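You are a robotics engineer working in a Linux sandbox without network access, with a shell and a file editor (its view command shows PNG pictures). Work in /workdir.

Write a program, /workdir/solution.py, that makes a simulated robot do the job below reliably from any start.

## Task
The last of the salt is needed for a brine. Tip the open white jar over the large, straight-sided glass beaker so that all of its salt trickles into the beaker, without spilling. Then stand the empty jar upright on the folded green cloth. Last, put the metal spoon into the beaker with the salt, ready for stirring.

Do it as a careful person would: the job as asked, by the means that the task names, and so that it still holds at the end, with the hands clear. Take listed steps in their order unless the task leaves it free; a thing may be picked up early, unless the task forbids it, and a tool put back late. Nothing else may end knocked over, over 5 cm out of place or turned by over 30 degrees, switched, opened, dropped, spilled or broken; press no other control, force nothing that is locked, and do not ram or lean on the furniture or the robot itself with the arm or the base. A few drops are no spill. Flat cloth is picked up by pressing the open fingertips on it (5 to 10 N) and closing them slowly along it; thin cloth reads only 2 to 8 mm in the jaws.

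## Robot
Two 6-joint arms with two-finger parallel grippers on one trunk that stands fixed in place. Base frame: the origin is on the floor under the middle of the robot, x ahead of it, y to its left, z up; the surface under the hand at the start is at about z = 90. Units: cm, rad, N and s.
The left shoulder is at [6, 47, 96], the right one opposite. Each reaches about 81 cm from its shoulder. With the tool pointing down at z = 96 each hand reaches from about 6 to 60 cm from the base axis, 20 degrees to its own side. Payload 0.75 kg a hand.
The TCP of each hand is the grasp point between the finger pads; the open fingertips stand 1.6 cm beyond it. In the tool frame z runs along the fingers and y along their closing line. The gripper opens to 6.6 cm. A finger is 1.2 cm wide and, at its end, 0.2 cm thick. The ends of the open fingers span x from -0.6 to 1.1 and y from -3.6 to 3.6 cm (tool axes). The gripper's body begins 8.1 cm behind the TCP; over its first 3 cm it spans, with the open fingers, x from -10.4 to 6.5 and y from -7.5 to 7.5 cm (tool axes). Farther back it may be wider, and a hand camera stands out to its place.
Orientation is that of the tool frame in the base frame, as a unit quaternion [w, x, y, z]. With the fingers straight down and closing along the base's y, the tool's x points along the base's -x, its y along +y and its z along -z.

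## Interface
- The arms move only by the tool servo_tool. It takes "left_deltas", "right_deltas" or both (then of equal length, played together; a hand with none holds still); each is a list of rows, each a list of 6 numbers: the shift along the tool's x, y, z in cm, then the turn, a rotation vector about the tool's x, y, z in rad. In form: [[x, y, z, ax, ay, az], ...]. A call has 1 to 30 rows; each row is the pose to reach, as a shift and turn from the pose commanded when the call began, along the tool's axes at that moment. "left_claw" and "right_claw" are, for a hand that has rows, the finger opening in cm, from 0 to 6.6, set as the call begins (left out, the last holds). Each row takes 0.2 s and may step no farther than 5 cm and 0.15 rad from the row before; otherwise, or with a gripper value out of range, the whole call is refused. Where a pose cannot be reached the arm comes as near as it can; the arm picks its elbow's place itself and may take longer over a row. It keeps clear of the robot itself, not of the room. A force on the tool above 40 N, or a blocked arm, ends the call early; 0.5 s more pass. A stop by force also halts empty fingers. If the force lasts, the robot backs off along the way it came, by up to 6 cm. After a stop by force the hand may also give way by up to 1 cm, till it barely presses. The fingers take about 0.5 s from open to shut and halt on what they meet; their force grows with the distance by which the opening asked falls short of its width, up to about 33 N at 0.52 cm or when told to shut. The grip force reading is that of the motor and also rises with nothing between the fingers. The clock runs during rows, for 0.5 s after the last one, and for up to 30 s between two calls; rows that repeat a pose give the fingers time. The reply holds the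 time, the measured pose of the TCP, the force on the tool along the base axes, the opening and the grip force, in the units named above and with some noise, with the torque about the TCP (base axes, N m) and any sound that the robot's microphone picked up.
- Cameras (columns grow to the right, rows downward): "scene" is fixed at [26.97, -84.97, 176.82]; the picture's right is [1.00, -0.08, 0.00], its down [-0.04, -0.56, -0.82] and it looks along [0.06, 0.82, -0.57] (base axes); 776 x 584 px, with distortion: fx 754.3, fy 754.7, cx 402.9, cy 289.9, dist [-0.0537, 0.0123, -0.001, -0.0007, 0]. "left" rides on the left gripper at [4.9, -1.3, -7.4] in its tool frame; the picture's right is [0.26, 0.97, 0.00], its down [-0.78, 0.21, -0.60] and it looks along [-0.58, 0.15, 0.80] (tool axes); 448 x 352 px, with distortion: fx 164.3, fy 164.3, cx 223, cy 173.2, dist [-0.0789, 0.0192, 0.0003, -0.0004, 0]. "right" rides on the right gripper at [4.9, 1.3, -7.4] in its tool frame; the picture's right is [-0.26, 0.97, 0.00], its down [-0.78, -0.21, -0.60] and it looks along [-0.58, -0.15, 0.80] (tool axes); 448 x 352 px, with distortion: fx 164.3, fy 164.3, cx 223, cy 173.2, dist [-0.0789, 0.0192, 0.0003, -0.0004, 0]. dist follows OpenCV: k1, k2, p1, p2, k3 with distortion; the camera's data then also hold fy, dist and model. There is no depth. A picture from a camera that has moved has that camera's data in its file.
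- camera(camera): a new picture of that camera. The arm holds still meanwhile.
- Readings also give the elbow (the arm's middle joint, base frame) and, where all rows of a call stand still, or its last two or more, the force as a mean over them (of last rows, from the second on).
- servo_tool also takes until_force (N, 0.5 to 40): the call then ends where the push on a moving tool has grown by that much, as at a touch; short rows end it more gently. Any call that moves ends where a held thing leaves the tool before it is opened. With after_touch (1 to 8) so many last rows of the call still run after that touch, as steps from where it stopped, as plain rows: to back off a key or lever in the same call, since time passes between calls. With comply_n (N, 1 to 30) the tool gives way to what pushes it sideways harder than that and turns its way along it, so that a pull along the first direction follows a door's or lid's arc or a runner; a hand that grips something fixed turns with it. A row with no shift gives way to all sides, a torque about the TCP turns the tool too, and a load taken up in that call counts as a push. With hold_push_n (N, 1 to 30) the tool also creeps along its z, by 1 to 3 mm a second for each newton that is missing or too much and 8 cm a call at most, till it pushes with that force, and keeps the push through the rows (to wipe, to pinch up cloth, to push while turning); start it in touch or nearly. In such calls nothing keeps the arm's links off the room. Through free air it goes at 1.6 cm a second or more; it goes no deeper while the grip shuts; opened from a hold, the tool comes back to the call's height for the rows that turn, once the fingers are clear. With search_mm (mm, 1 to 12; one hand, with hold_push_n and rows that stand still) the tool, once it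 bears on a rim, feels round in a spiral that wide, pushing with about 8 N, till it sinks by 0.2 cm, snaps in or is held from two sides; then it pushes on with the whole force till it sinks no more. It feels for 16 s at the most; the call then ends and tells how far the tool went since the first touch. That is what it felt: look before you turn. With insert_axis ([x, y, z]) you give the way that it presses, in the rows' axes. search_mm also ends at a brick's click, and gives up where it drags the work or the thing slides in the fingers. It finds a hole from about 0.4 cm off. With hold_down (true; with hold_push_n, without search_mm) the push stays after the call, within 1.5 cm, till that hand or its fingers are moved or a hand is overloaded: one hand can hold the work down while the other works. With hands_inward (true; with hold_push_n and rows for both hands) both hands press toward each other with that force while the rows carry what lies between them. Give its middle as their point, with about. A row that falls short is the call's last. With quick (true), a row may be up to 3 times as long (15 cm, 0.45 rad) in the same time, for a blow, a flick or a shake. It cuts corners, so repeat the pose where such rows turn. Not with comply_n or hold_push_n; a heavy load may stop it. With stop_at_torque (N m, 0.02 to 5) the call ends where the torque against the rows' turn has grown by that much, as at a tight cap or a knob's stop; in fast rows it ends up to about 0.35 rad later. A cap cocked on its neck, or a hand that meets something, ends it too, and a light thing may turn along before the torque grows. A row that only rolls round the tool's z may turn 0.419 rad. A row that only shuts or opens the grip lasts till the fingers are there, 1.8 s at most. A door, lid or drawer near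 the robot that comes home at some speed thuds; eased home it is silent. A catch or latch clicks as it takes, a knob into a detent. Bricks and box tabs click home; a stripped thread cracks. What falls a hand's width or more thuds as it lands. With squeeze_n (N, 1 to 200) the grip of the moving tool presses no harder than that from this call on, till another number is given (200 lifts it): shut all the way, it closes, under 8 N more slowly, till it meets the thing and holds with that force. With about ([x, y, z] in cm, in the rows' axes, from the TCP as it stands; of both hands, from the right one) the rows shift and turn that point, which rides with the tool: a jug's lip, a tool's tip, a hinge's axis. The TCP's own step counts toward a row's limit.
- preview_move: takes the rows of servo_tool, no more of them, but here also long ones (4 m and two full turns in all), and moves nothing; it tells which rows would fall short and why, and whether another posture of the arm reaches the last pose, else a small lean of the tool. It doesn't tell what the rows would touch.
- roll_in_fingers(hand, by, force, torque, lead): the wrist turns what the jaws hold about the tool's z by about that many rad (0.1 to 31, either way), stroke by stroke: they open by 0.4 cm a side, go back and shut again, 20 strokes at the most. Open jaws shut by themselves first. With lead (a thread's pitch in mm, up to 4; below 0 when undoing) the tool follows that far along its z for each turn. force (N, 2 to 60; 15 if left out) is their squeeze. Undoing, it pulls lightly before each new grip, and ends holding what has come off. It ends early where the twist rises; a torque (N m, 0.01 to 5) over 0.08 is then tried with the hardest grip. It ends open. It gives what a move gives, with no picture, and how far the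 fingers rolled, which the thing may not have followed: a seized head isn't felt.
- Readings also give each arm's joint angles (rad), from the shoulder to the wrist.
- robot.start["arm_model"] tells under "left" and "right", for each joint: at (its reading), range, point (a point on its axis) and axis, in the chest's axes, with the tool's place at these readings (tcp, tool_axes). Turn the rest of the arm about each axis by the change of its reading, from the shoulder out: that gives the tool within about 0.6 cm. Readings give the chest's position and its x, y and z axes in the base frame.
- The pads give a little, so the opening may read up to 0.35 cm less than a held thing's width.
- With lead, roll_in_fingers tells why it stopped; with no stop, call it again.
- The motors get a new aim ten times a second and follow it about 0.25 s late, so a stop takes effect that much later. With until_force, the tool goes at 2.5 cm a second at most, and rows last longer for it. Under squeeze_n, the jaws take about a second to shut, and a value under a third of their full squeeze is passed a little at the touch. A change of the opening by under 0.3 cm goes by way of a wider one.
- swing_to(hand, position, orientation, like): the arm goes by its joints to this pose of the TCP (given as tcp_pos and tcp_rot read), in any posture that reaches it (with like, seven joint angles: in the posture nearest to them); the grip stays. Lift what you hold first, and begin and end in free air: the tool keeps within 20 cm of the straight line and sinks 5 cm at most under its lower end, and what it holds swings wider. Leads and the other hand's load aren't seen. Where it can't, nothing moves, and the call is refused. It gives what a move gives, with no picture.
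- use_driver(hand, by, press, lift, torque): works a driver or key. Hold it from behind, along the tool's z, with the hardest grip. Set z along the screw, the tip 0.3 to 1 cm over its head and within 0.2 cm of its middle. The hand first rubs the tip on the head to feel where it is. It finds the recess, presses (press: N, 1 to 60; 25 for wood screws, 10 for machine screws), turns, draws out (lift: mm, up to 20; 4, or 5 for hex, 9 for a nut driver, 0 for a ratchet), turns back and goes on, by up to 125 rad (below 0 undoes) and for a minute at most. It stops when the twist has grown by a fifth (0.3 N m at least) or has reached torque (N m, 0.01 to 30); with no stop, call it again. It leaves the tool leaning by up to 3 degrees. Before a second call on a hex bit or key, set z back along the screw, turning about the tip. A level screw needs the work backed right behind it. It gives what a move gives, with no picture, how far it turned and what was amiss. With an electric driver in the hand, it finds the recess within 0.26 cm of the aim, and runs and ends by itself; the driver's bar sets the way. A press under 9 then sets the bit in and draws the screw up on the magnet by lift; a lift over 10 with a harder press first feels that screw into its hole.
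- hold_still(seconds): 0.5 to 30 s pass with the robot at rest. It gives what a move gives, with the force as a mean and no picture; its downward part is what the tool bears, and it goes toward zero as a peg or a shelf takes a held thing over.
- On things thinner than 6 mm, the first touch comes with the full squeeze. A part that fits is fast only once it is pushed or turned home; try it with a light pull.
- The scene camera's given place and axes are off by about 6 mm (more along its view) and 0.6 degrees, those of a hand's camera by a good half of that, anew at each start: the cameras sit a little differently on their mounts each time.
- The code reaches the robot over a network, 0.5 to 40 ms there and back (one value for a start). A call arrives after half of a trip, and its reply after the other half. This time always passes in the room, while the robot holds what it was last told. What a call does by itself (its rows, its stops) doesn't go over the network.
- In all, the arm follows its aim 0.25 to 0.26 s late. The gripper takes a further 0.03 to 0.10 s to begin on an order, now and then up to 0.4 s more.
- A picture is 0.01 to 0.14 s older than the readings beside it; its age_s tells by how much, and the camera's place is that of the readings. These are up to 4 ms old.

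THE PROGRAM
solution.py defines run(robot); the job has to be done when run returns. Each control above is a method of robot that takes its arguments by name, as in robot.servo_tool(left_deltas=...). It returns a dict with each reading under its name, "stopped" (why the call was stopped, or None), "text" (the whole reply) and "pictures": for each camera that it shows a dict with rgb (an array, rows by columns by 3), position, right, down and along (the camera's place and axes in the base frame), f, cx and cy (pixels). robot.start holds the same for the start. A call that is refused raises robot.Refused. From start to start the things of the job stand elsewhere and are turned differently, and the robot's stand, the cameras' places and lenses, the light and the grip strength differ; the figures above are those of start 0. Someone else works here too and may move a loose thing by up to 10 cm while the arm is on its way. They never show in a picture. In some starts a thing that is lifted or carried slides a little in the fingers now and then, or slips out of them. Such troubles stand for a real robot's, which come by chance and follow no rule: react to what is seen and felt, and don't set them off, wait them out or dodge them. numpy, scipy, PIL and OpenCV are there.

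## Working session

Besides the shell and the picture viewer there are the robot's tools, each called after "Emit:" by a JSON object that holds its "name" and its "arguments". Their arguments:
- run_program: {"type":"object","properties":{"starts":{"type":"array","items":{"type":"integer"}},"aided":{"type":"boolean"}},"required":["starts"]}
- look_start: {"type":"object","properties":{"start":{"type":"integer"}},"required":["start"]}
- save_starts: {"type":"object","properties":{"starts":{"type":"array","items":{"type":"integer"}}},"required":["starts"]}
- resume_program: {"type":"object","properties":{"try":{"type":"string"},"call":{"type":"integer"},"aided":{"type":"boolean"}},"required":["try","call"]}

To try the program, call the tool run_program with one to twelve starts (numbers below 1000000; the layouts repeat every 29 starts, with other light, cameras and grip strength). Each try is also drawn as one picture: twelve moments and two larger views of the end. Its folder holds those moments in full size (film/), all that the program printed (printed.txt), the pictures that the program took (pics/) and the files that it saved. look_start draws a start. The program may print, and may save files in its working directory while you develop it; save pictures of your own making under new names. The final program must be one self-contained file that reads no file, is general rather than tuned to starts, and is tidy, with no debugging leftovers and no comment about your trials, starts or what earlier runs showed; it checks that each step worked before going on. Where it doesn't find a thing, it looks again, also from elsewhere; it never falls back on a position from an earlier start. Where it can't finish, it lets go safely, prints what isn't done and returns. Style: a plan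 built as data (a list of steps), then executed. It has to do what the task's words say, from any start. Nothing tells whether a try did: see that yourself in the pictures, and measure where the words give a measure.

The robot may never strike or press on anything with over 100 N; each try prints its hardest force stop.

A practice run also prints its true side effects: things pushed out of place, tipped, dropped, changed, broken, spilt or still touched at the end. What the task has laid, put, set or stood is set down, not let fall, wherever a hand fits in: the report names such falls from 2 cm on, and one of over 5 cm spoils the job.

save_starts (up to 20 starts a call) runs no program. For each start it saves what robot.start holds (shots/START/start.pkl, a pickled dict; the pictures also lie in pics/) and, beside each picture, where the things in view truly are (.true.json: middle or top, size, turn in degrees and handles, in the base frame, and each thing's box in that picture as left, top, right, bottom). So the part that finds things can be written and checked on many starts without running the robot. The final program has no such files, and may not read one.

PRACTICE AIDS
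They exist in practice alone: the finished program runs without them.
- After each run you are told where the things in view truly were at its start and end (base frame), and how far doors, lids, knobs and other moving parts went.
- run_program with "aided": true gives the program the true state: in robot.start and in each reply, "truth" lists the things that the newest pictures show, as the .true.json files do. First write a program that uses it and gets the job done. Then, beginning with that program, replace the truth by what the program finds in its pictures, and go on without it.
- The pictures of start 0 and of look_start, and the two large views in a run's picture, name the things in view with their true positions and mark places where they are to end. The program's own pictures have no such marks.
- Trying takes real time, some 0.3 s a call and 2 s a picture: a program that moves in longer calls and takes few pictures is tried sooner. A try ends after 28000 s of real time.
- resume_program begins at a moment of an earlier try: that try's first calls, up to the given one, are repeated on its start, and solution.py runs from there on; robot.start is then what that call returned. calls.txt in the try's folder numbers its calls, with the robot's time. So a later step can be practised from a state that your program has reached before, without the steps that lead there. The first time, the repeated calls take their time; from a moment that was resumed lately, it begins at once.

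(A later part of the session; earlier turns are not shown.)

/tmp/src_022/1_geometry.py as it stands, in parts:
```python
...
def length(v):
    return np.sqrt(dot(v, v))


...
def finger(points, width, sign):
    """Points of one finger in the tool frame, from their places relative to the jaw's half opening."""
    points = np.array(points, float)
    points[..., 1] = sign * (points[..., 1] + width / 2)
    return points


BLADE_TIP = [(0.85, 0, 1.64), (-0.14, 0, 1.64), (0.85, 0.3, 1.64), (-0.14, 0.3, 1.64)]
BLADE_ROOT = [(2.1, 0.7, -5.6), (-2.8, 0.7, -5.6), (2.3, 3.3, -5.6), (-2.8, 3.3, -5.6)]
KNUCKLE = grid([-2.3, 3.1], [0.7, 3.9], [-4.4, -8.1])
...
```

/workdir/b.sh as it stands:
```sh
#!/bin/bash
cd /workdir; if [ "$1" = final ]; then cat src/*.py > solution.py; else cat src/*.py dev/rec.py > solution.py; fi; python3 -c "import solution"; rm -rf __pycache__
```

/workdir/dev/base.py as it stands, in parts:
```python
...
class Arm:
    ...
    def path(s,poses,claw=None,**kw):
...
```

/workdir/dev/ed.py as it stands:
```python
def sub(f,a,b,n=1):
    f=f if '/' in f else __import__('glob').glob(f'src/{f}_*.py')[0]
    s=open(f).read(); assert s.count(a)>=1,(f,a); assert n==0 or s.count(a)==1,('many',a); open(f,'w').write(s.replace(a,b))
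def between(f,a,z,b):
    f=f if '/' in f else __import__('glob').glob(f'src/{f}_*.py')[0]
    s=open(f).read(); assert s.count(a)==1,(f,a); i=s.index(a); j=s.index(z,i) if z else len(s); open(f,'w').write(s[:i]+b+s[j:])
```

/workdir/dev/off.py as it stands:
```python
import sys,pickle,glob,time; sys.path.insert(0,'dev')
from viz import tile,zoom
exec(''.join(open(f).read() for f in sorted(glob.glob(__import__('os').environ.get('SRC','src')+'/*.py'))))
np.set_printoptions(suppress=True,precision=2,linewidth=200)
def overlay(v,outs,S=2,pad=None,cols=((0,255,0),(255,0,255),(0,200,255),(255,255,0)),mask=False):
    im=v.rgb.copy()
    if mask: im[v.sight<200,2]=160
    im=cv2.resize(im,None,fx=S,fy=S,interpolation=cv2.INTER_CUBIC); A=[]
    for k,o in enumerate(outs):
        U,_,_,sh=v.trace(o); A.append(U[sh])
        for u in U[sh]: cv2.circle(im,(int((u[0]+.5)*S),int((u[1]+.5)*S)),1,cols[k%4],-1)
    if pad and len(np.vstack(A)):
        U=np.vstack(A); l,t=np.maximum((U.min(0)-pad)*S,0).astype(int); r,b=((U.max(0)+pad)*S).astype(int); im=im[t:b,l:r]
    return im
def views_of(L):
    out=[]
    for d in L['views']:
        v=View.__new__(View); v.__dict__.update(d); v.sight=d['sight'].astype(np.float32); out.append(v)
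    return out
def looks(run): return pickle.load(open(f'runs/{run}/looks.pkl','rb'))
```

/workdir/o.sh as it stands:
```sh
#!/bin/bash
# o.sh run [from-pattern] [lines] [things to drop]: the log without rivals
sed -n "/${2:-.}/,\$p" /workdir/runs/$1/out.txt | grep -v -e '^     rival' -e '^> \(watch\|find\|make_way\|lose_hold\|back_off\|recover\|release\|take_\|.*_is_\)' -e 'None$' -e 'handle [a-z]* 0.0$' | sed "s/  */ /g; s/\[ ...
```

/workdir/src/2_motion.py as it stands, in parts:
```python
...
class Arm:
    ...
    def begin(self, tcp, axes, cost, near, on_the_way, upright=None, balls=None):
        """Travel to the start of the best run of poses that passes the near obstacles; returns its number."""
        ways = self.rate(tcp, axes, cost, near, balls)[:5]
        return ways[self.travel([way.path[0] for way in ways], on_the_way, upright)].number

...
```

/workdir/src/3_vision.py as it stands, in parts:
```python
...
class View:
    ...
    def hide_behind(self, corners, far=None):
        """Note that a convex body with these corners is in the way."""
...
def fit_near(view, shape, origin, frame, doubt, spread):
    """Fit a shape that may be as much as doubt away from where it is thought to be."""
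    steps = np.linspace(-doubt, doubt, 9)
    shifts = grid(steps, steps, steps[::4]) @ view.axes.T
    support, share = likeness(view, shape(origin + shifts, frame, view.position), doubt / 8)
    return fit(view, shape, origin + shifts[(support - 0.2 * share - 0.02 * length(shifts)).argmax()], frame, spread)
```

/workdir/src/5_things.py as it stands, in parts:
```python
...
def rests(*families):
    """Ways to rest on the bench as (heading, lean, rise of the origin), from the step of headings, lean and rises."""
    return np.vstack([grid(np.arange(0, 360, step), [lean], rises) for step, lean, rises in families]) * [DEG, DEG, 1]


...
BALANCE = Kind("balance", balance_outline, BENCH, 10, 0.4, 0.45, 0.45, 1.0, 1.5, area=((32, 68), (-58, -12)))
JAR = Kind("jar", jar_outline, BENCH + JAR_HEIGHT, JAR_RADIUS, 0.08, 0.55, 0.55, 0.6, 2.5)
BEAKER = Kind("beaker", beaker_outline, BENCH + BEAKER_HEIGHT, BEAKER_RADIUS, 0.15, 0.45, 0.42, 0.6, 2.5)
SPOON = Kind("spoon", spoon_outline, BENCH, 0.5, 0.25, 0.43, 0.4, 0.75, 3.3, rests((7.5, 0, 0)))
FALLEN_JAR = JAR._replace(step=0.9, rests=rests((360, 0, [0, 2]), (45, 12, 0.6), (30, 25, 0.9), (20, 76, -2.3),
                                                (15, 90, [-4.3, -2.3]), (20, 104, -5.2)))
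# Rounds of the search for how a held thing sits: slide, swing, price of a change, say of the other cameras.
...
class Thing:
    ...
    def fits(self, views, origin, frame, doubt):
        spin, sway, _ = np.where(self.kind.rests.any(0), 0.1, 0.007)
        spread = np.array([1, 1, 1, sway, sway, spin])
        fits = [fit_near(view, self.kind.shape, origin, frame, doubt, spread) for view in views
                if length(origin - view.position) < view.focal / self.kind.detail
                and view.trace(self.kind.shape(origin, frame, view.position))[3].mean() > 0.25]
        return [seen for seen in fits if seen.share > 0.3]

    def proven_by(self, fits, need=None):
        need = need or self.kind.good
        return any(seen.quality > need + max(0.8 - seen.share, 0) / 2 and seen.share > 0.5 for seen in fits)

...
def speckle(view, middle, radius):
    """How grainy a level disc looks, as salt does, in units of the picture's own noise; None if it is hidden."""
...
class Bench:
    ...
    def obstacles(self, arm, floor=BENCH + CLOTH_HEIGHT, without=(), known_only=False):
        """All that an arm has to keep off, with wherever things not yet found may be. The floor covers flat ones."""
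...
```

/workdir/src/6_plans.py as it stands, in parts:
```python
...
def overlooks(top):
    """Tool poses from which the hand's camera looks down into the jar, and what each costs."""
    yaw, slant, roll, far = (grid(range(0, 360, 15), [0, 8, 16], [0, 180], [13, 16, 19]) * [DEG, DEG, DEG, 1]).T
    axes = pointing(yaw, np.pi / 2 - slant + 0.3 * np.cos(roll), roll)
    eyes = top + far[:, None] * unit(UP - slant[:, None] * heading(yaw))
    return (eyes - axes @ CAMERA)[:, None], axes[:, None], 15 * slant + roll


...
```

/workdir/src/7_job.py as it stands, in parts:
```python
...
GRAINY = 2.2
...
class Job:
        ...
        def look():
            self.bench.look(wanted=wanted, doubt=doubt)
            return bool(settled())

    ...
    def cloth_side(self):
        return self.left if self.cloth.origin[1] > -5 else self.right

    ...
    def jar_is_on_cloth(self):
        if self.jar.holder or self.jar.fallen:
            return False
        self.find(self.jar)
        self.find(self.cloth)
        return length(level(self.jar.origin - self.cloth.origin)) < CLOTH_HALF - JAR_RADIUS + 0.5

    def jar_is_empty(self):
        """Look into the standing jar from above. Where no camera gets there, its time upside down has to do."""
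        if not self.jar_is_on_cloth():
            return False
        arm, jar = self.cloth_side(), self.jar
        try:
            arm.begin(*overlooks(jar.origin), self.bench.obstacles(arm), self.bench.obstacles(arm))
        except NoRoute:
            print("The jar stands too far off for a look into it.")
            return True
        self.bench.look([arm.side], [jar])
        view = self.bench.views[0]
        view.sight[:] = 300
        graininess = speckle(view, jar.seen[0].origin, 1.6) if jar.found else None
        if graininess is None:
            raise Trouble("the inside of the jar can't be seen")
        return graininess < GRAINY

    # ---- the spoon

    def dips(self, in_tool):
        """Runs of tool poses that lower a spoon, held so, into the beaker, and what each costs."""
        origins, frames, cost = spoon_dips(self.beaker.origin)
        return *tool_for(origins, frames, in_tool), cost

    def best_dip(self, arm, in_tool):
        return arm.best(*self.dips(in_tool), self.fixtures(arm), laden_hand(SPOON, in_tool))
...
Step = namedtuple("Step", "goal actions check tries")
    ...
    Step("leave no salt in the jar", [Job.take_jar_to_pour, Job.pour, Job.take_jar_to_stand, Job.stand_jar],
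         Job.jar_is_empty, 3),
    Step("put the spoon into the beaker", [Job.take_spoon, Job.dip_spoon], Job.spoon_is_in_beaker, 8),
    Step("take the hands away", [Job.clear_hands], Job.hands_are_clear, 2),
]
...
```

View /workdir/pics/v.png

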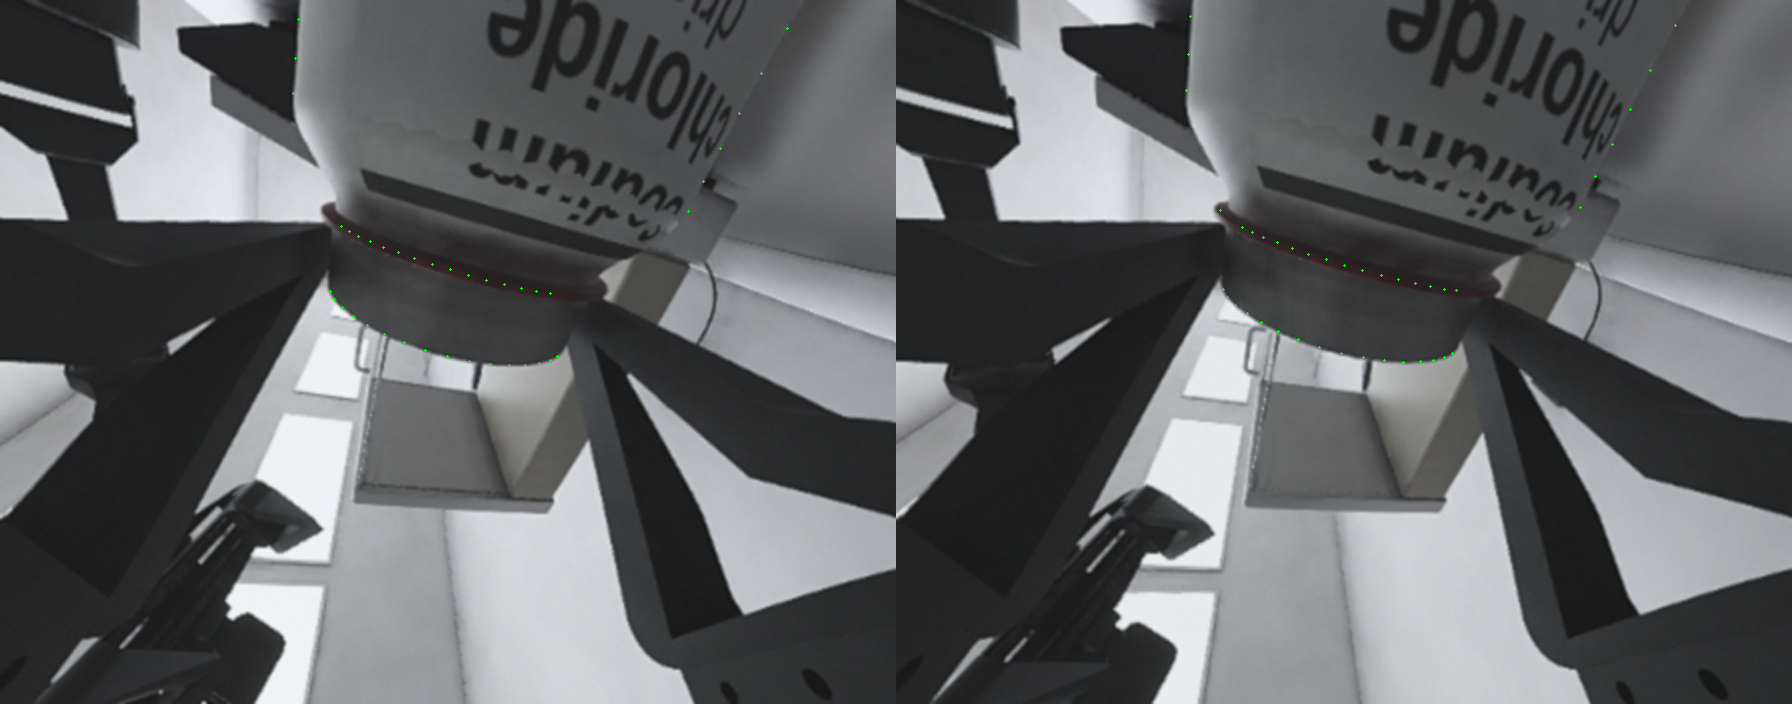

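```bash
cd /workdir && python3 - <<'E'
import glob,re
import numpy as np
Q=[];T=[];A=[]
for f in sorted(glob.glob('runs/0[12]*/out.txt')):
    if int(f[5:8])<17: continue
    L=open(f).read().split('\n')
    L=[l for l in L if not l.startswith('     rival')]
    for i,l in enumerate(L):
        m=re.match(r' look #\d+ [lr] .*?\| J\d+ \[.*?\] [lr]([\d.]+)',l)
        if m:
            nxt=L[i+1]
            (Q if nxt.startswith('> grip') else T if 'speckle' in nxt else A).append(float(m[1]))
for n,x in (('close',Q),('top',T),('approach',A)): print(n,len(x),np.sort(x)[:14],np.median(x))
E
cat src/6_plans.py; cat src/2_motion.py
```

```text
close 146 [0.66 0.66 0.68 0.68 0.69 0.7  0.71 0.71 0.72 0.73 0.73 0.75 0.75 0.75] 0.9
top 56 [0.58 0.62 0.65 0.67 0.67 0.67 0.68 0.68 0.7  0.7  0.7  0.71 0.72 0.72] 0.74
approach 233 [0.56 0.57 0.57 0.6  0.61 0.61 0.63 0.64 0.64 0.65 0.66 0.66 0.67 0.67] 0.87


# ---------------------------------------------------------------- tool poses for each part of the job

CAMERA, SIGHT = np.array([4.9, 0, -7.4]), unit([-0.25, 0, 1])
GRIP_PITCH, GRIP_DEPTH, GRIP_DROP = 9 * DEG, 0.7, 0.7
APPROACH = [(7.5, 2.5), (3.0, 0.0), (0.0, 0.0)]
TILTS = np.arange(20, 171, 10) * DEG
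LIP_SETBACK = 1.5
SPOON_OPENING = 2.8


def apply(axes, vectors):
    return np.einsum("...ij,...j->...i", axes, vectors)


def tool_for(origin, frame, in_tool):
    """The tool pose that gives a held thing this pose."""
    axes = frame @ transposed(in_tool[1])
    return origin - apply(axes, in_tool[0]), axes


def laden_hand(kind, in_tool):
    """Balls for a hand that holds a thing or lets go of it. The spoon may touch what it is put into."""
    width, give = (OPEN, 0) if kind is JAR else (SPOON_OPENING, 0.7)
    return np.vstack([hand_balls(width), load_balls(kind, *in_tool) - [0, 0, 0, give]])


def viewpoints(target, yaw, pitch, far, blockers, onlooker):
    """Tool poses from which the hand's camera sees the target, and what each costs; the onlooker should see it too."""
    choice = grid(np.arange(-90, 91, 15) * DEG, np.arange(-20, 41, 10) * DEG, [-5, 0, 6, 13])
    axes = pointing(yaw + choice[:, 0], pitch + choice[:, 1])
    eyes = target - (far + choice[:, 2:]) * (axes @ SIGHT)
    line = np.linspace(target, eyes, 9, axis=1)[:, 2:]
    gap = np.min([(distance(line) / length(line - target)).min(1) for distance in blockers], 0)
    cost = length(choice * [8, 12, 0.35]) + 60 * np.clip(0.15 - gap, 0, 0.3)
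    tcp = eyes - axes @ CAMERA
    aside = np.min([rod(target, onlooker, 0)(tcp - back * axes[..., 2]) for back in (0, 10, 20)], 0)
    return tcp[:, None], axes[:, None], cost + 0.5 * np.clip(13 - aside, 0, 6)


def overlooks(top):
    """Tool poses from which the hand's camera looks down into the jar, and what each costs."""
    yaw, slant, roll, far = (grid(range(0, 360, 15), [0, 8, 16], [0, 180], [13, 16, 19]) * [DEG, DEG, DEG, 1]).T
    axes = pointing(yaw, np.pi / 2 - slant + 0.3 * np.cos(roll), roll)
    eyes = top + far[:, None] * unit(UP - slant[:, None] * heading(yaw))
    return (eyes - axes @ CAMERA)[:, None], axes[:, None], 15 * slant + roll


def neck_grip(top, frame, yaw, back=0.0, rise=0.0):
    """The tool pose with the fingertips on either side of the jar's neck, or so far back and above."""
    axes = frame @ pointing(yaw, GRIP_PITCH)
    return top + apply(frame, (rise - GRIP_DROP) * UP + (GRIP_DEPTH - back) * heading(yaw)) - axes @ FINGERTIP, axes


JAR_IN_TOOL = -neck_grip(np.zeros(3), np.eye(3), 0.0)[0] @ pointing(0.0, GRIP_PITCH), pointing(0.0, GRIP_PITCH).T


def facing_frame(axis):
    """The frame of a held jar, in the tool's axes, whose x points the way of the fingers."""
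    side = unit(np.cross(axis, UP))
    return np.stack([np.cross(side, axis), side, axis], 1)


def standing(spot, in_tool, yaw, back=0.0, rise=0.0):
    """The tool pose that has the held jar upright on a spot, or so far back and above."""
    return tool_for(spot + (JAR_HEIGHT + rise) * UP - back * heading(yaw), turn(2, yaw),
                    (in_tool[0], facing_frame(in_tool[1][:, 2])))


def from_all_sides(arm, place, pose, stages):
    """Headings for a hand at a place, and the runs of poses and costs that go with them."""
    aside = np.arange(-180, 180, 7.5) * DEG
    yaws = bearing(place - SHOULDER[arm.side]) + aside
    tcp, axes = (np.stack(part, 1) for part in zip(*(pose(yaws, *stage) for stage in stages)))
    return yaws, (tcp, axes, 2 * np.abs(aside))


def neck_grips(arm, top, frame):
    return from_all_sides(arm, top, partial(neck_grip, top, frame), APPROACH + [(0, 3)])


def pouring(in_tool, way, lead, short):
    """Tool poses for TILTS, about a beaker whose rim's middle is the origin, as low as there is room.

    The jar rolls to the given side; lead turns its lowest lip ahead of the lower finger, and short
    keeps the stream that much to the arm's side of the middle.
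    """
    frames = (turn(1, np.arcsin(np.sin(TILTS) * np.sin(lead)))
              @ turn(0, way * np.arctan2(np.sin(TILTS) * np.cos(lead), np.cos(TILTS))))
    axis = frames[..., 2]
    top = -LIP_SETBACK * unit(level(axis)) - [short, 0, 0] - MOUTH_RADIUS * unit(axis * axis[:, 2:] - UP)
    tcp, axes = tool_for(top, frames, (in_tool[0], facing_frame(in_tool[1][:, 2])))
    heights, balls = np.arange(1.5, 14, 0.25), laden_hand(JAR, in_tool)
    middles = tcp[:, None] + balls[:, :3] @ transposed(axes) + heights[:, None, None, None] * UP
    beaker, floor = tube(np.zeros(3), BEAKER_RADIUS - 0.8, RIM_RADIUS + 0.8), ground(LID_HEIGHT - BEAKER_HEIGHT)
    tight = (np.minimum(beaker(middles), floor(middles)) - balls[:, 3]).min(-1) < 1.5
    return tcp + np.where(tight, heights[:, None], heights[0]).max(0)[:, None] * UP, axes


def turned_about(origin, yaw, tcp, axes):
    spin = turn(2, yaw)[..., None, :, :]
    return origin + apply(spin, tcp), spin @ axes


def handle_grips(choices):
    """The spoon's poses in the tool for grips on its handle, and what each costs.

    The pads get round the handle's arch, but hardly under its flat end. Rolled, the camera sees the bowl.
    """
    along, lean, skew, roll = (choices * [1, DEG, DEG, DEG]).T
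    frames = transposed(turn(0, skew) @ pointing(0.0, np.pi / 2 - lean, roll))
    tips = np.stack([along, 0 * along, 0.5 * np.abs(np.sin(lean)) + 1.7 * np.abs(np.sin(skew))], 1)
    cost = np.interp(along, [-5.5, -3, -1, 1.2], [30, 2, 0, 2]) + 12 * (lean - 0.3) ** 2 + 100 * skew ** 2 + 2 * (roll == 0)
    return (FINGERTIP - apply(frames, tips), frames), cost


# Grips on the lying spoon: the place along it, and the hand's lean, skew and roll in degrees.
# The first kind can put the spoon into the beaker; the others get it out of an awkward place.
DIP_GRIPS = grid([-3.0, -2.4, -1.6], [0, 15, 30], [0], [0, 180])
OTHER_GRIPS = grid([-5.5, -4, -2.4, -1.2, 0, 1.2], range(-48, 49, 12), range(-24, 25, 8), [0, 180])
GRIP_CHOICES = np.vstack([DIP_GRIPS, OTHER_GRIPS])
SPOON_GRIPS, GRIP_COSTS = handle_grips(GRIP_CHOICES)


def spoon_grip(number):
    return SPOON_GRIPS[0][number], SPOON_GRIPS[1][number]


def lying(origins, frames, in_tool):
    """Runs of two tool poses for a spoon that lies so and is held so: over it, and on it."""
    tcp, axes = tool_for(origins, frames, in_tool)
    return np.stack([tcp + 5 * UP, tcp], -2).reshape(-1, 2, 3), np.stack([axes, axes], -3).reshape(-1, 2, 3, 3)


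def spoon_dips(rim):
    """Runs of spoon poses from over the beaker down into it, bowl first, and what each costs."""
    leans = np.arange(-24, 25, 12) * DEG
    yaw, lean, skew, gap = grid(np.arange(0, 360, 15) * DEG, leans, leans, [1, 1.8, 2.6]).T
    frames = turn(2, yaw) @ turn(0, skew) @ turn(1, np.pi / 2 + lean)
    deepest = rim + (0.5 + gap - BEAKER_HEIGHT)[:, None] * UP + 4.6 * level(frames[..., 0])
    tips = np.linspace(rim + 2.5 * UP, deepest, 5, axis=1)
    cost = 1.5 * gap ** 2 + 40 * np.maximum(np.hypot(lean, skew) - 0.3, 0)
    return tips - (frames @ SPOON_BOWL[-1])[:, None], np.repeat(frames[:, None], 5, 1), cost


# ---------------------------------------------------------------- moving an arm

JOINT_LOW = np.array([-2.9, -1.75, 0.4, -2.97, -1.77, -2.97])
JOINT_HIGH = np.array([2.9, 1.17, 2.9, 2.97, 2.13, 2.97])
STRAIGHT_WRIST = 0.13
# With a straighter elbow than this, the joints' friction reads as a force near the robot's limit.
STRAIGHT_ELBOW = 0.7
# How far each joint sags and how far friction holds it back: a fixed part, and a part for each cm of reach.
SAG = np.array([[0, -7, 7, 0, 2, 0], [0, 0.64, 0, 0, 0, 0]]) / 1000
FRICTION = np.array([[3, 7, 8, 4, 5, 3], [0, 0.27, 0, 0, 0, 0]]) / 1000
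JOINT_LEVER = np.array([50, 50, 40, 15, 20, 8])
AMPLE_ROOM, LEAST_ROOM = 3.0, 0.6


def box(low, high):
    """An obstacle, given as the function that tells how far points are from it."""
    middle, half = np.add(low, high) / 2, np.subtract(high, low) / 2

    def distance(points):
        out = np.array([np.abs(points[..., axis] - middle[axis]) - half[axis] for axis in range(3)])
        return np.sqrt((np.maximum(out, 0) ** 2).sum(0)) + np.minimum(out.max(0), 0)
    return distance


def tube(top, inner, outer):
    """An upright round obstacle that reaches down from the middle of its top."""
    def distance(points):
        off = np.hypot(points[..., 0] - top[0], points[..., 1] - top[1])
        aside, above = np.maximum(off - outer, inner - off), points[..., 2] - top[2]
        return np.hypot(np.maximum(aside, 0), np.maximum(above, 0)) + np.minimum(np.maximum(aside, above), 0)
    return distance


def rod(start, end, radius):
    def distance(points):
        share = np.clip(dot(points - start, end - start) / dot(end - start, end - start), 0, 1)
        return length(points - start - share[..., None] * (end - start)) - radius
    return distance


def ground(height):
    return lambda points: points[..., 2] - height


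def crowding(room):
    """What it costs to pass obstacles with so little room."""
    return np.where(room < LEAST_ROOM, np.inf, 2 * np.clip(AMPLE_ROOM - room, 0, AMPLE_ROOM) ** 2)


Way = namedtuple("Way", "cost number path")


class Arm:
    """One arm. Its poses are true ones: the joint readings plus the offsets that the pictures reveal."""

    def __init__(self, link, side):
        self.link, self.side = link, side
        self.offsets, self.trim = np.zeros(6), np.zeros(6)
        self.aim, self.trail = None, np.zeros((0, 6))
        self.load = np.zeros((0, 4))

    @property
    def reading(self):
        return np.delete(self.link.reply[self.side + "_joint angles"], 2) * JOINT_SIGN[self.side]

    @property
    def q(self):
        return self.reading + self.offsets

    @property
    def pose(self):
        return forward(self.side, self.q)

    @property
    def width(self):
        return self.link.reply[self.side + "_width"]

    @property
    def balls(self):
        return np.vstack([hand_balls(self.width), self.load])

    def as_obstacles(self, q=None):
        elbow, wrist, tcp, axes = links(self.side, self.q if q is None else q)
        palm = tcp - 10.5 * axes[:, 2]
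        return [rod(elbow, wrist, 6), rod(wrist, tcp, 6), rod(palm, palm - 3 * axes[:, 0], 10)]

    # ---- planning

    def allows(self, q):
        return np.all((q - self.offsets > JOINT_LOW) & (q - self.offsets < JOINT_HIGH), -1)

    def room(self, q, obstacles, balls=None):
        """The least distance between the arm and the obstacles, for each row of joint angles."""
        balls = self.balls if balls is None else balls
        rows, least = q.reshape(-1, 6), []
        for part in np.array_split(rows, len(rows) // 500 + 1):
            middles, radii = body_balls(self.side, part, balls)
            least.append(np.min([(distance(middles) - radii).min(-1) for distance in obstacles], 0))
        return np.concatenate(least).reshape(q.shape[:-1])

    def ways(self, tcp, axes):
        """For candidate runs of poses: which ones the arm can follow, by what joint paths, at what cost."""
        q = np.concatenate([inverse(self.side, tcp, axes, bend) for bend in (1, -1)])
        bent = np.minimum(np.abs(q[..., 4]), np.sign(q[..., 4]) * (q[..., 4] - self.offsets[4])).min(1)
        smooth = np.all(np.abs(np.diff(q, axis=1)) < 1.2, (1, 2))
        able = np.flatnonzero(self.allows(q).all(1) & smooth & (bent > STRAIGHT_WRIST + 0.05))
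        spare = np.minimum(q[able] - self.offsets - JOINT_LOW, JOINT_HIGH - q[able] + self.offsets)
        cost = 15 * np.maximum(0.4 - bent[able], 0) + 20 * np.maximum(0.3 - spare.min(1), 0).sum(-1)
        elbow = q[able, :, 2].min(1)
        return able % len(tcp), q[able], cost + 20 * np.clip(1 - elbow, 0, 0.3) + 14 * (elbow < STRAIGHT_ELBOW)

    def rate(self, tcp, axes, cost, obstacles, balls=None):
        """The ways that pass the obstacles, the best one first."""
        index, q, strain = self.ways(tcp, axes)
        total = (cost[index] + strain + crowding(self.room(q, obstacles, balls).min(1))
                 + 0.02 * length((q[:, 0] - self.q) * JOINT_LEVER))
        return [Way(total[k], index[k], q[k]) for k in np.argsort(total)[:np.isfinite(total).sum()]]

    def best(self, *choices):
        return (self.rate(*choices) + [Way(np.inf, None, [])])[0]

    def joint_path(self, tcp, axes):
        """Joint angles for a run of poses, with the wrist bent as it is now."""
        path = inverse(self.side, tcp, axes, np.sign(self.q[4]))
        if not (np.all(np.abs(np.diff(path, axis=0)) < 1.3) and path[-1, 2] > JOINT_LOW[2] - 0.1):
            raise NoRoute(f"the {self.side} arm can't follow that path")
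        return path

    def stops_near(self, q):
        """Postures for a route to pass through: above, behind and beside q, and on the way that the arm came."""
        tcp, axes = forward(self.side, q)
        up, back, swing = grid([0, 4, 9, 16, 24], [0, 6, 13, 22], [0, -0.2, 0.2]).T
        moved = tcp + up[:, None] * UP - back[:, None] * heading(q[0])
        stops = inverse(self.side, moved, axes, np.sign(q[4]))
        stops[:, 0] += swing
        stops = np.vstack([stops[1:], self.trail])
        return np.vstack([q, stops[self.allows(stops) & (stops[:, 2] > min(q[2], STRAIGHT_ELBOW) - 0.05)]])

    def route(self, goal, obstacles, margin, upright):
        """The shortest clear joint path, if one is found; upright is a tool direction that has to point up."""
        ends = np.array([self.q, goal])
        end_room = self.room(ends, obstacles)

        def clear(a, b, steps):
            q = np.linspace(a, b, steps, axis=-2)
            away = length((q[..., None, :] - ends) * JOINT_LEVER)
            need = np.minimum((end_room - 0.2 + 0.009 * margin ** 2 * away).min(-1), margin)
            good = self.room(q, obstacles) > need
            if upright is not None:
                good &= forward(self.side, q)[1][..., 2, :] @ upright > min(self.pose[1][2] @ upright - 0.1, 0.82)
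            return good.all(-1)

        if clear(ends[0], ends[1], 60):
            return ends[1:]
        first, last = (stops[clear(stops[0], stops, 12)] for stops in map(self.stops_near, ends))
        routes = np.array([(ends[0], a, b, goal) for a in first for b in last]).reshape(-1, 4, 6)
        routes = routes[np.argsort(length(np.diff(routes, axis=1) * JOINT_LEVER).sum(1))]
        for batch in np.array_split(routes, len(routes) // 40 + 1):
            for route in batch[clear(batch[:, 1], batch[:, 2], 9)]:
                if clear(route[1], route[2], 60):
                    return route[1:]
        return None

    # ---- moving

    def strides(self, path, pace, turn_pace):
        """How many rows each step of a joint path needs."""
        tcp, axes = forward(self.side, path)
        turned = length(rotation_vector(transposed(axes[:-1]) @ axes[1:]))
        return np.max([length(np.diff(tcp, axis=0)) / pace, turned / turn_pace,
                       np.abs(np.diff(path, axis=0)).max(1) / (1.5 * turn_pace)], 0) + 1e-9

    def softness(self, q):
        _, wrist, tcp, _ = links(self.side, q)
        reach = dot((wrist + tcp) / 2 - SHOULDER[self.side], heading(q[..., 0]))[..., None]
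        return self.trim + SAG[0] + reach * SAG[1], FRICTION[0] + reach * FRICTION[1]

    def follow(self, path, pace=3.0, turn_pace=0.11, press=False):
        """Go along a joint path, the aim led ahead by what sag and friction take away; to press, the lead stays."""
        corners = np.vstack([self.q, path])
        fine = resample(corners, np.arange(len(corners)), np.linspace(0, len(corners) - 1, 20 * len(corners)))
        clock = np.r_[0, np.cumsum(self.strides(fine, pace, turn_pace) * np.where(fine[1:, 2] < STRAIGHT_ELBOW, 2, 1))]
        rows = np.arange(int(clock[-1]) + 3)
        speed = np.minimum(np.minimum(rows, rows[::-1]) + 1, 3)
        path = resample(fine, clock, np.r_[0, np.cumsum(speed)] / speed.sum() * clock[-1])
        lead = itertools.accumulate(np.diff(path, axis=0), initial=np.zeros(6),
                                    func=lambda led, step: np.clip(led + 900 * step, -1, 1))
        sag, friction = self.softness(path)
        rest = path - self.offsets - sag
        aims = rest + friction * list(lead)
        self.play(np.vstack([aims[1:], aims[-1], aims[-1] if press else rest[-1]]))

    def travel(self, goals, obstacles, upright=None):
        """Go to the first of these postures that has a route, a roomy one if it can be; returns its number."""
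        margins = [AMPLE_ROOM, AMPLE_ROOM / 2] + [AMPLE_ROOM / 3] * bool(len(self.load))
        for margin, (number, goal) in itertools.product(margins, enumerate(goals)):
            route = self.route(goal, obstacles, margin, upright)
            if route is not None:
                self.trim, self.trail = np.zeros(6), np.vstack([self.q, route])
                self.follow(route, pace=margin * (0.75 if len(self.load) else 1.05))
                return number
        raise NoRoute(f"the {self.side} arm has no clear way there")

    def begin(self, tcp, axes, cost, near, on_the_way, upright=None, balls=None):
        """Travel to the start of the best run of poses that passes the near obstacles; returns its number."""
        ways = self.rate(tcp, axes, cost, near, balls)[:5]
        return ways[self.travel([way.path[0] for way in ways], on_the_way, upright)].number

    def glide(self, tcp, axes=None, pace=1.0, press=False):
        """Move the tool along a straight line."""
        here, now = self.pose
        share = np.linspace(0, 1, 9)[:, None]
        change = np.zeros(3) if axes is None else rotation_vector(now.T @ axes)
        path = self.joint_path(here + share * (tcp - here), now @ rotation(share * change))
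        self.follow(path[1:], pace, 0.07, press)
        return path[-1]

    def withdraw(self, far, rise, obstacles):
        """Draw the hand back along its fingers and up; the less room there is behind it, the more upward."""
        tcp, axes = self.pose
        back = np.linspace(far, 0, 5)[:, None]
        ends = tcp - back * unit(axes[:, 2] + 0.12 * UP) + (rise + far - back) * UP
        room = np.nan_to_num(self.room(inverse(self.side, ends, axes, np.sign(self.q[4])), obstacles), nan=-99)
        if room.max() < min(LEAST_ROOM, self.room(self.q, obstacles) - 0.2):
            raise NoRoute(f"the {self.side} hand has no room to draw back")
        self.glide(ends[np.minimum(room, 2 * LEAST_ROOM).argmax()], pace=far / 2.5)

    def touch_down(self, tcp, axes, lag=0.2):
        """Lower the tool to about this pose, at last in small steps, until it stays lag short of its aim."""
        self.settle(self.glide(tcp + 1.4 * UP, axes), 0.2)
        self.glide(tcp + 0.4 * UP, axes, 0.5, press=True)
        for depth in np.arange(-0.2, 1.7, 0.2):
            height = self.pose[0][2]
            self.glide(tcp - depth * UP, axes, 0.5, press=True)
            if height - self.pose[0][2] < 0.08 and self.pose[0][2] > tcp[2] - depth + lag:
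                return
        raise Trouble(f"the {self.side} hand feels nothing under it")

    def settle(self, goal, tolerance):
        """Take out what the soft joints have left of a move through free air."""
        for _ in range(3):
            if length(forward(self.side, goal)[0] - self.pose[0]) < tolerance:
                return
            self.trim = np.clip(self.trim + 0.6 * (self.q - goal), -0.015, 0.015)
            self.follow(goal)

    def play(self, aims):
        """Send joint aims as rows of tool poses. Rows can't pass a straight wrist, so a swing does that."""
        if self.aim is None:
            self.swing(self.reading - self.softness(self.q)[0])
        for bend, run in itertools.groupby(aims, wrist_bend):
            if bend:
                run = np.array(list(run))
                if bend != wrist_bend(self.aim):
                    self.swing(run[0])
                run = np.vstack([self.aim, run])
                parts = np.ceil(self.strides(run, 4.5, 0.14)).astype(int)
                rows = np.vstack([np.linspace(a, b, n + 1)[1:] for a, b, n in zip(run, run[1:], parts)])
                for chunk in np.array_split(rows, (len(rows) + 29) // 30):
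                    self.send(chunk)

    def send(self, aims):
        (origin, frame), (tcp, axes) = forward(self.side, self.aim), forward(self.side, aims)
        rows = np.c_[(tcp - origin) @ frame, rotation_vector(frame.T @ axes)]
        self.arrive(aims[-1], self.link.call("servo_tool", **{self.side + "_deltas": rows.tolist()}))

    def swing(self, aim):
        tcp, axes = forward(self.side, aim)
        self.arrive(aim, self.link.call("swing_to", hand=self.side, position=tcp.tolist(),
                                        orientation=np.roll(Rotation.from_matrix(axes).as_quat(), 1).tolist(),
                                        like=np.insert(aim * JOINT_SIGN[self.side], 2, 0).tolist()))

    def arrive(self, aim, reply):
        self.aim = aim
        if reply["stopped"] or "out of reach" in reply["text"] or np.abs(self.reading - aim).max() > 0.25:
            self.aim = None
            raise Trouble(f"the {self.side} arm did not get there: {reply['stopped'] or 'it fell short'}")

    def set_jaws(self, width):
        reply = self.link.call("servo_tool", **{self.side + "_deltas": [[0.0] * 6] * 4, self.side + "_claw": width})
        if reply["stopped"]:
            self.aim = None


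def wrist_bend(q):
    return np.sign(q[4]) * (abs(q[4]) > STRAIGHT_WRIST)


def resample(path, clock, times):
    return np.stack([np.interp(times, clock, column) for column in path.T], 1)


class Link:
    """The line to the robot; it keeps the newest readings."""

    def __init__(self, robot):
        self.robot, self.reply = robot, robot.start

    def call(self, control, **arguments):
        try:
            self.reply = getattr(self.robot, control)(**arguments)
        except self.robot.Refused as refusal:
            raise Trouble(f"{control} was refused: {refusal}") from refusal
        return self.reply

    def picture(self, camera):
        return self.robot.camera(camera=camera)["pictures"][camera]
```

```bash
cd /workdir && cat > /tmp/t2.py <<'E'
exec(open('dev/off.py').read())
import random
rel={}; V=[]
for s in (124,125,128,121,127,132):
  for L in looks(f'025_start{s}'):
    o,f,h,_=L['things']['jar']
    for v in views_of(L):
        if v.camera=='scene': continue
        v.softened={}; v.sight[:]=300
        tcp,axes=L['poses'][v.camera]
        if length(v.position-tcp)>10.5: continue
        for part, sign in itertools.product((BLADE_TIP + BLADE_ROOT, KNUCKLE), (1, -1)):
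            v.hide_behind(tcp + finger(part, 6.6, sign) @ axes.T, 0)
        if len(L['views'])==1 and h is None:
            d=v.position-o; k='top' if d[2]>8 else 'close' if length(d)<10.5 else 'appr'
            rel.setdefault((k,v.camera),[]).append(((o-v.position)@v.axes,v.axes.T@f))
        if h!=v.camera: V.append((v,o))
random.seed(0); random.shuffle(V); R={}
for v,o in V[:200]:
    for k in ('top','close','appr'):
        if (k,v.camera) not in rel: continue
        p,f=random.choice(rel[k,v.camera]); p=v.position+v.axes@p; f=v.axes@f
        if length(p-o)<2.5: continue
        s=fit_near(v,jar_outline,p,f,0.8,np.array([1,1,1,.007,.007,.007]))
        if length(s.origin-o)>1: R.setdefault(k,[]).append((s.quality-max(.8-s.share,0)/2,s.quality,s.share,length(p-o)))
    for a in ('lines','grey','red','colours'): v.__dict__.pop(a,None)
    v.softened={}
for k,r in R.items(): print(k,len(r)); print(np.array(sorted(r)[-5:]))
E
time python3 /tmp/t2.py
```

```text
top 88
[[ 0.21  0.21  1.   17.47]
 [ 0.22  0.22  1.    8.14]
 [ 0.24  0.24  1.    4.48]
 [ 0.36  0.36  0.96  8.02]
 [ 0.39  0.39  1.    7.23]]
close 180
[[0.29 0.35 0.67 4.73]
 [0.34 0.38 0.74 3.48]
 [0.36 0.41 0.7  3.03]
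 [0.39 0.43 0.74 3.59]
 [0.5  0.5  0.81 2.94]]
appr 167
[[0.21 0.21 0.97 4.04]
 [0.28 0.28 1.   2.96]
 [0.28 0.3  0.76 5.37]
 [0.3  0.3  0.84 3.95]
 [0.44 0.44 0.81 3.06]]
real	0m23.720s
user	0m23.676s
sys	0m0.224s
```

```bash
cd /workdir && ./o.sh 025_start125 'inside of' 45 B | grep -e look -e '!!' -e '^>' -e jaws; echo; Q=1 ./o.sh 025_start127 'inside of' 75 B | grep -A100 '> grip'; tail -5 runs/025_start127/printed.txt
```

```text
!! the inside of the jar can't be seen
> hold_jar left
 look #81 slr 0.6s | J28 [48.6 41.7 96.4] s1.01 
> pick_up_jar left
 look #87 slr 0.8s | J30 [48.5 41.9 96.2] s1.01 l0.96 
 look #90 l 0.3s | J32 [48.4 41.8 96.1] l0.94 
 look #93 l 2.3s | J34 [48.5 41.8 96.] l0.96 
> grip left jar 
 jaws 0 5.88 33.0
 look #98 slr 1.0s | J [48.6 41.8 99.5] held [-0.03 0. 1.18] [-0.99 -0.02 -0.11] w5.88 
> pour
> check_over_beaker jar 
 look #103 slr 0.9s | J [49.6 11.3 107.1] held [0.46 0. 1.32] [-0.99 -0.02 -0.14] w5.88 
!! the jar has slid in the fingers
> hold_jar left
 look #106 slr 0.8s | J [49.6 11.3 107.1] held [0.46 0. 1.32] [-0.99 -0.02 -0.14] w5.88 
> put_jar_aside left
 look #109 slr 4.0s | J [49.6 11.3 107.1] held [0.46 0. 1.32] [-0.99 -0.02 -0.14] w5.88 
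 look #113 slr 3.7s | J [49.6 11.4 107.1] held [0.46 0. 1.32] [-0.99 -0.02 -0.14] w5.88 | S36 [31.3 8.2 90.7] s0.44 r0.64 
> set_jar_down 
 look #119 slr 1.5s | J [40.1 14.1 97.3] held [0.4 0. 1.35] [-0.99 -0.02 -0.14] w5.88 | S36 [31.3 8.1 90.7] s0.51 r0.53 
 jaws 6.6 6.57 0.1

> grip right jar 
 jaws 0 6.06 33.1
 r 212.9 [45.9 20. 103.9] q [1.12 1.06 0.47 -1.1 0.39 1.12]
 look #153 slr 1.2s | J [46.8 20.8 99.8] held [-0.28 0. 1.32] [-1. 0.02 -0.09] w6.06 | S26 [39.7 -26.3 90.7] s0.66 l0.54 
> pour
 style right 2.6 [1. 0.52 0.]
!! swing_to was refused: it found no way there; nothing moved
 style right 2.0 [-1. 0.52 0.]
> hold_jar right
 look #158 slr 1.2s | J [26. 8.6 99.6] held [0.36 0. 1.02] [-0.98 0.02 -0.2] w6.06 | S26 [39.6 -26.4 90.7] s0.54 
> pour
 style right 2.0 [-1. 0.52 0.]
 r 226.9 [51.9 -18.8 112.1] q [0.86 0.22 1.5 -1.23 1.03 1.23]
> check_over_beaker jar 
 look #162 slr 1.2s | J [52.4 -20.4 107.1] held [0.6 0. 1.79] [-0.98 0.02 -0.18] w5.88 | S26 [39.6 -26.4 90.7] 
!! the jar has slid in the fingers
> put_jar_aside right
> set_jar_down 
!! the right arm did not get there: stopped in row 13 (right hand): the held thing left the tool; the commanded pose is now the measured one
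 jaws 6.6 6.59 0.1
 r 236.5 [37.7 -12.1 110.2] q [0.95 -0.14 1.89 -0.59 0.52 0.58]
 r 238.6 [34.4 -14.4 114.8] q [1. -0.28 1.87 -0.52 0.67 0.5]
cpu 34.267770791
To leave no salt in the jar: the inside of the jar can't be seen.
To leave no salt in the jar: swing_to was refused: it found no way there; nothing moved.
To leave no salt in the jar: the jar has slid in the fingers.
To set down what is held: the right arm did not get there: stopped in row 13 (right hand): the held thing left the tool; the commanded pose is now the measured one.
Not done: leave no salt in the jar; put the spoon into the beaker.
```

```bash
cd /workdir && python3 - <<'E'
import sys; sys.path.insert(0,'dev')
from ed import *
sub('5','[3].mean() > 0.25]','[3].mean() > 0.15]')
sub('5','0.08, 0.55, 0.55, 0.6, 2.5)','0.08, 0.55, 0.43, 0.6, 2.5)')
sub('5','''FALLEN_JAR = JAR._replace(step=0.9, rests=rests((360, 0, [0, 2]), (45, 12, 0.6), (30, 25, 0.9), (20, 76, -2.3),
                                                (15, 90, [-4.3, -2.3]), (20, 104, -5.2)))''','''FALLEN_JAR = JAR._replace(faint=0.5, step=0.9, rests=rests(
    (360, 0, [0, 2]), (45, 12, 0.6), (30, 25, 0.9), (20, 76, -2.3), (15, 90, [-4.3, -2.3]), (20, 104, -5.2)))''')
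sub('5','''        need = need or self.kind.good
        return any(seen.quality > need + max(0.8 - seen.share, 0) / 2 and seen.share > 0.5 for seen in fits)''','''        need, least = need or self.kind.good, 0.4 if self.name == "jar" else 0.5
        return any(seen.quality > need + max(0.8 - seen.share, 0) / 2 and seen.share > least for seen in fits)''')
between('7','    def jar_is_empty(self):','    # ---- the spoon','''    def jar_is_empty(self):
        """Look into the standing jar from above. Where no camera can, its time upside down has to do."""
        if not self.jar_is_on_cloth():
            return False
        arm, jar = self.cloth_side(), self.jar
        with contextlib.suppress(NoRoute):
            arm.begin(*overlooks(jar.origin), self.bench.obstacles(arm), self.bench.obstacles(arm))
            self.bench.look([arm.side], [jar])
            view = self.bench.views[0]
            view.sight[:] = 300
            graininess = speckle(view, jar.seen[0].origin, 1.6) if jar.found else None
            if graininess is not None:
                return graininess < GRAINY
        print("No camera could see into the jar.")
        return self.jar_is_on_cloth()

''')
E
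grep -n "# ---- the spoon" -B4 -A3 src/7_job.py; cat dev/ed.py; cat m.sh; sed -n 1,80p dev/mock.py
```

```text
337-                return graininess < GRAINY
338-        print("No camera could see into the jar.")
339-        return self.jar_is_on_cloth()
340-
341:    # ---- the spoon
342-
343-    def dips(self, in_tool):
344-        """Runs of tool poses that lower a spoon, held so, into the beaker, and what each costs."""
def sub(f,a,b,n=1):
    f=f if '/' in f else __import__('glob').glob(f'src/{f}_*.py')[0]
    s=open(f).read(); assert s.count(a)>=1,(f,a); assert n==0 or s.count(a)==1,('many',a); open(f,'w').write(s.replace(a,b))
def between(f,a,z,b):
    f=f if '/' in f else __import__('glob').glob(f'src/{f}_*.py')[0]
    s=open(f).read(); assert s.count(a)==1,(f,a); i=s.index(a); j=s.index(z,i) if z else len(s); open(f,'w').write(s[:i]+b+s[j:])
#!/bin/bash
export OMP_NUM_THREADS=1 OPENBLAS_NUM_THREADS=1; cd /workdir
timeout 570 python3 dev/mock.py "list($1)[::2]" ${2:+"$2"} $3 > /tmp/a.txt 2>&1 & timeout 570 python3 dev/mock.py "list($1)[1::2]" ${2:+"$2"} $3 > /tmp/b.txt 2>&1; wait; cat /tmp/a.txt /tmp/b.txt | sed 's/  */ /g; s/ None//'
# kinematic stand-in for the simulator: tests planning logic only
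import sys,json,io; exec(open('dev/off.py').read())
def truth(s):
    T={}
    for c in ('scene','left','right'): T.update({x['name']:x for x in json.load(open(f'shots/{s}/pics/000_{c}.true.json'))['things']})
    g=lambda n,z:at_height(T[n]['centre'],z)
    return dict(jar=g('salt jar',JAR.height),beaker=g('large beaker',BEAKER.height),cloth=g('folded cleaning cloth',92.),spoon=g('sample spoon',90.),balance=g('analytical balance',90.),yaw=T['sample spoon']['yaw']*DEG)
def free(W):
    sp=W['spoon']+np.linspace(-7,7,8)[:,None]*heading(W['yaw']); bal=box(W['balance']+[-18.3,-10.2,-50],W['balance']+[18.3,10.2,50])
    d=lambda a,b:length(level(a-b)).min()
    return (d(W['jar'],W['beaker'])>9.5 and d(W['jar'],sp)>5.5 and d(W['beaker'],sp)>5.5 and bal(sp).min()>2 and bal(W['jar'])>5 and bal(W['beaker'])>5.3
        and min(d(W['cloth'],W[k]) for k in('jar','beaker'))>14 and d(W['cloth'],sp)>11 and sp[:,0].min()>23.5 and min(W['jar'][0],W['beaker'][0])>27 and W['cloth'][0]>30 and W['cloth'][1]<52)
class Robot:
    class Refused(Exception): pass
    def __init__(s,start,W):
        s.start=dict(pickle.load(open(f'shots/{start}/start.pkl','rb'))); s.W=W; s.r=dict(s.start); s.t=0; s.calls=0
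        s.aim={k:np.delete(s.r[k+'_joint angles'],2)*JOINT_SIGN[k] for k in SHOULDER}; s.held={}
    def done(s,k,qs):
        qs=np.reshape(qs,(-1,6)); s.aim[k]=qs[-1]; s.r=dict(s.r); s.calls+=1; a=s.job.left if k=='left' else s.job.right
        q=np.delete(s.r[k+'_joint angles'],2)*JOINT_SIGN[k]
        for x,sg,fr in zip(qs,*a.softness(qs)): q=np.clip(q,x+sg-a.trim-fr,x+sg-a.trim+fr)
        o,f=forward(k,q); n=s.held.get(k); P=hand_balls(s.r[k+'_width'])[:,:3]
        if n: P=np.vstack([P,load_balls(JAR if n[0]=='jar' else SPOON,*n[1:])[:,:3]])
        pen=90+2*(length(level(o-s.W['cloth']))<8)-(o+P@f.T)[:,2].min()
        if pen>0: q=inverse(k,o+pen*UP,f,np.sign(q[4]))
        s.r[k+'_joint angles']=np.insert(q*JOINT_SIGN[k],2,0); s.r.update(stopped=None,text='',time_s=round(s.t,1)); return s.r
    def swing_to(s,hand,position,orientation,like): s.t+=1.5; return s.done(hand,np.delete(like,2)*JOINT_SIGN[hand])
    def hold_still(s,seconds): s.t+=seconds; return s.r
    def servo_tool(s,**a):
        k='left' if 'left_deltas' in a else 'right'; rows=np.array(a[k+'_deltas']); o,f=forward(k,s.aim[k]); W=s.W
        q=inverse(k,o+rows[:,:3]@f.T,f@rotation(rows[:,3:]),np.sign(s.aim[k][4])); assert np.isfinite(q).all(); s.t+=.2*len(rows)+.5
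        r=s.done(k,q)
        if k+'_claw' in a:
            w=a[k+'_claw']; o,f=forward(k,np.delete(r[k+'_joint angles'],2)*JOINT_SIGN[k])
            if w==0:
                if length(o-W['jar'])<2.5: w=6.1; s.held[k]=('jar',(W['jar']-o)@f,f.T)
                elif length(o-W['spoon'])<7: w=.7; s.held[k]=('spoon',(W['spoon']-o)@f,f.T@turn(2,W['yaw']))
            elif k in s.held:
                n,p,fr=s.held.pop(k); p=o+f@p
                if n=='jar': W[n]=at_height(p,JAR.height+2*(length(level(p-W['cloth']))<8))
                elif p[2]>94: W['in']=True; W[n]=p
                else: W[n]=at_height(p,90); W['yaw']=bearing((f@fr)[:,0])
            r[k+'_width']=w
        return r
def _init(b,link,arms):
    b.link,b.arms,b.searched_out=link,arms,False; b.things=b.balance,b.jar,b.beaker,b.spoon=list(map(Thing,(BALANCE,JAR,BEAKER,SPOON))); b.patches=b.cloth,b.lid=Patch('cloth',1,9,2),Patch('lid',0,3,1.5); b.views=[]
def _look(b,cameras=(),wanted=(),doubt=.8,earlier=()):
    W=b.link.robot.W; b.cloth.origin,b.cloth.seen=W['cloth'],True
    class V: sight=np.zeros(3); camera='left'
    class U: camera='right'
    b.views=[V]
    for th in b.things:
        if th.holder:
            tcp,axes=th.holder.pose; th.origin,th.frame=tcp+axes@th.in_tool[0],axes@th.in_tool[1]
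        elif (th in wanted or th.standing) and not(th is b.spoon and W.get('in')):
            th.origin,th.mark,th.seen_from=W[th.name],1,np.eye(3)
            if th is b.spoon: th.frame=turn(2,W['yaw'])
        else: continue
        th.seen=[] if th.holder else [Fit(x,th.origin,th.frame,np.eye(3),1,1) for x in(V,U)]
Bench.__init__=_init; Bench.look=_look; Bench.snap=lambda *a:None
Job.salt_is_in_beaker=lambda j:j.tipped
View_=0; speckle=lambda *a:0.5; leaning_handle=lambda *a:1
LOG=[]
def note(cls,name,fmt):
    f=getattr(cls,name)
    def g(s,*a,**k):
        t=time.process_time(); r=f(s,*a,**k); LOG.append(fmt(s,r,a)); return r
    setattr(cls,name,g)
def _g(j,r,a):
    it=a[1].in_tool
    return f'{a[0].side[0]}{a[1].name[0].upper()}'+(f' {((FINGERTIP-it[0])@it[1])[0]:.1f}/{np.arcsin(it[1][2,0])/DEG:.0f}/{np.arcsin(it[1][2,1])/DEG:.0f} dip{j.best_dip(a[0],it).cost:.0f}' if a[1].name=='spoon' else '')
note(Job,'grip',_g)
note(Job,'pour',lambda j,r,a:(lambda b:f'P{b[0]:.0f}:{b[1][1]/DEG:.0f}/{b[1][2]}')(j.best_pour(j.jar.holder,j.jar.in_tool)))
_ji=Job.__init__
def _jinit(j,robot): _ji(j,robot); robot.job=j
Job.__init__=_jinit
PLAN=[Step(p.goal,[getattr(Job,a.__name__) for a in p.actions],getattr(Job,p.check.__name__),min(p.tries,3)) for p in PLAN]
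def trial(s,seed=None,which=None):
    W=truth(s); what=''
    if seed is not None:
```

```bash
cd /workdir && python3 - <<'E'
import sys; sys.path.insert(0,'dev')
from ed import *
sub('7','''         Job.jar_is_empty, 3),''','''         Job.jar_is_empty, 5),''')
sub('7','''    Step("take the hands away",''','''    Step("leave the jar on the cloth", [Job.take_jar_to_stand, Job.stand_jar], Job.jar_is_on_cloth, 4),
    Step("take the hands away",''')
E
./b.sh && cp -r src /tmp/src_026 && timeout 200 python3 dev/mock.py "[0,5,12]" "[None]"
```

```text
(no output)
```

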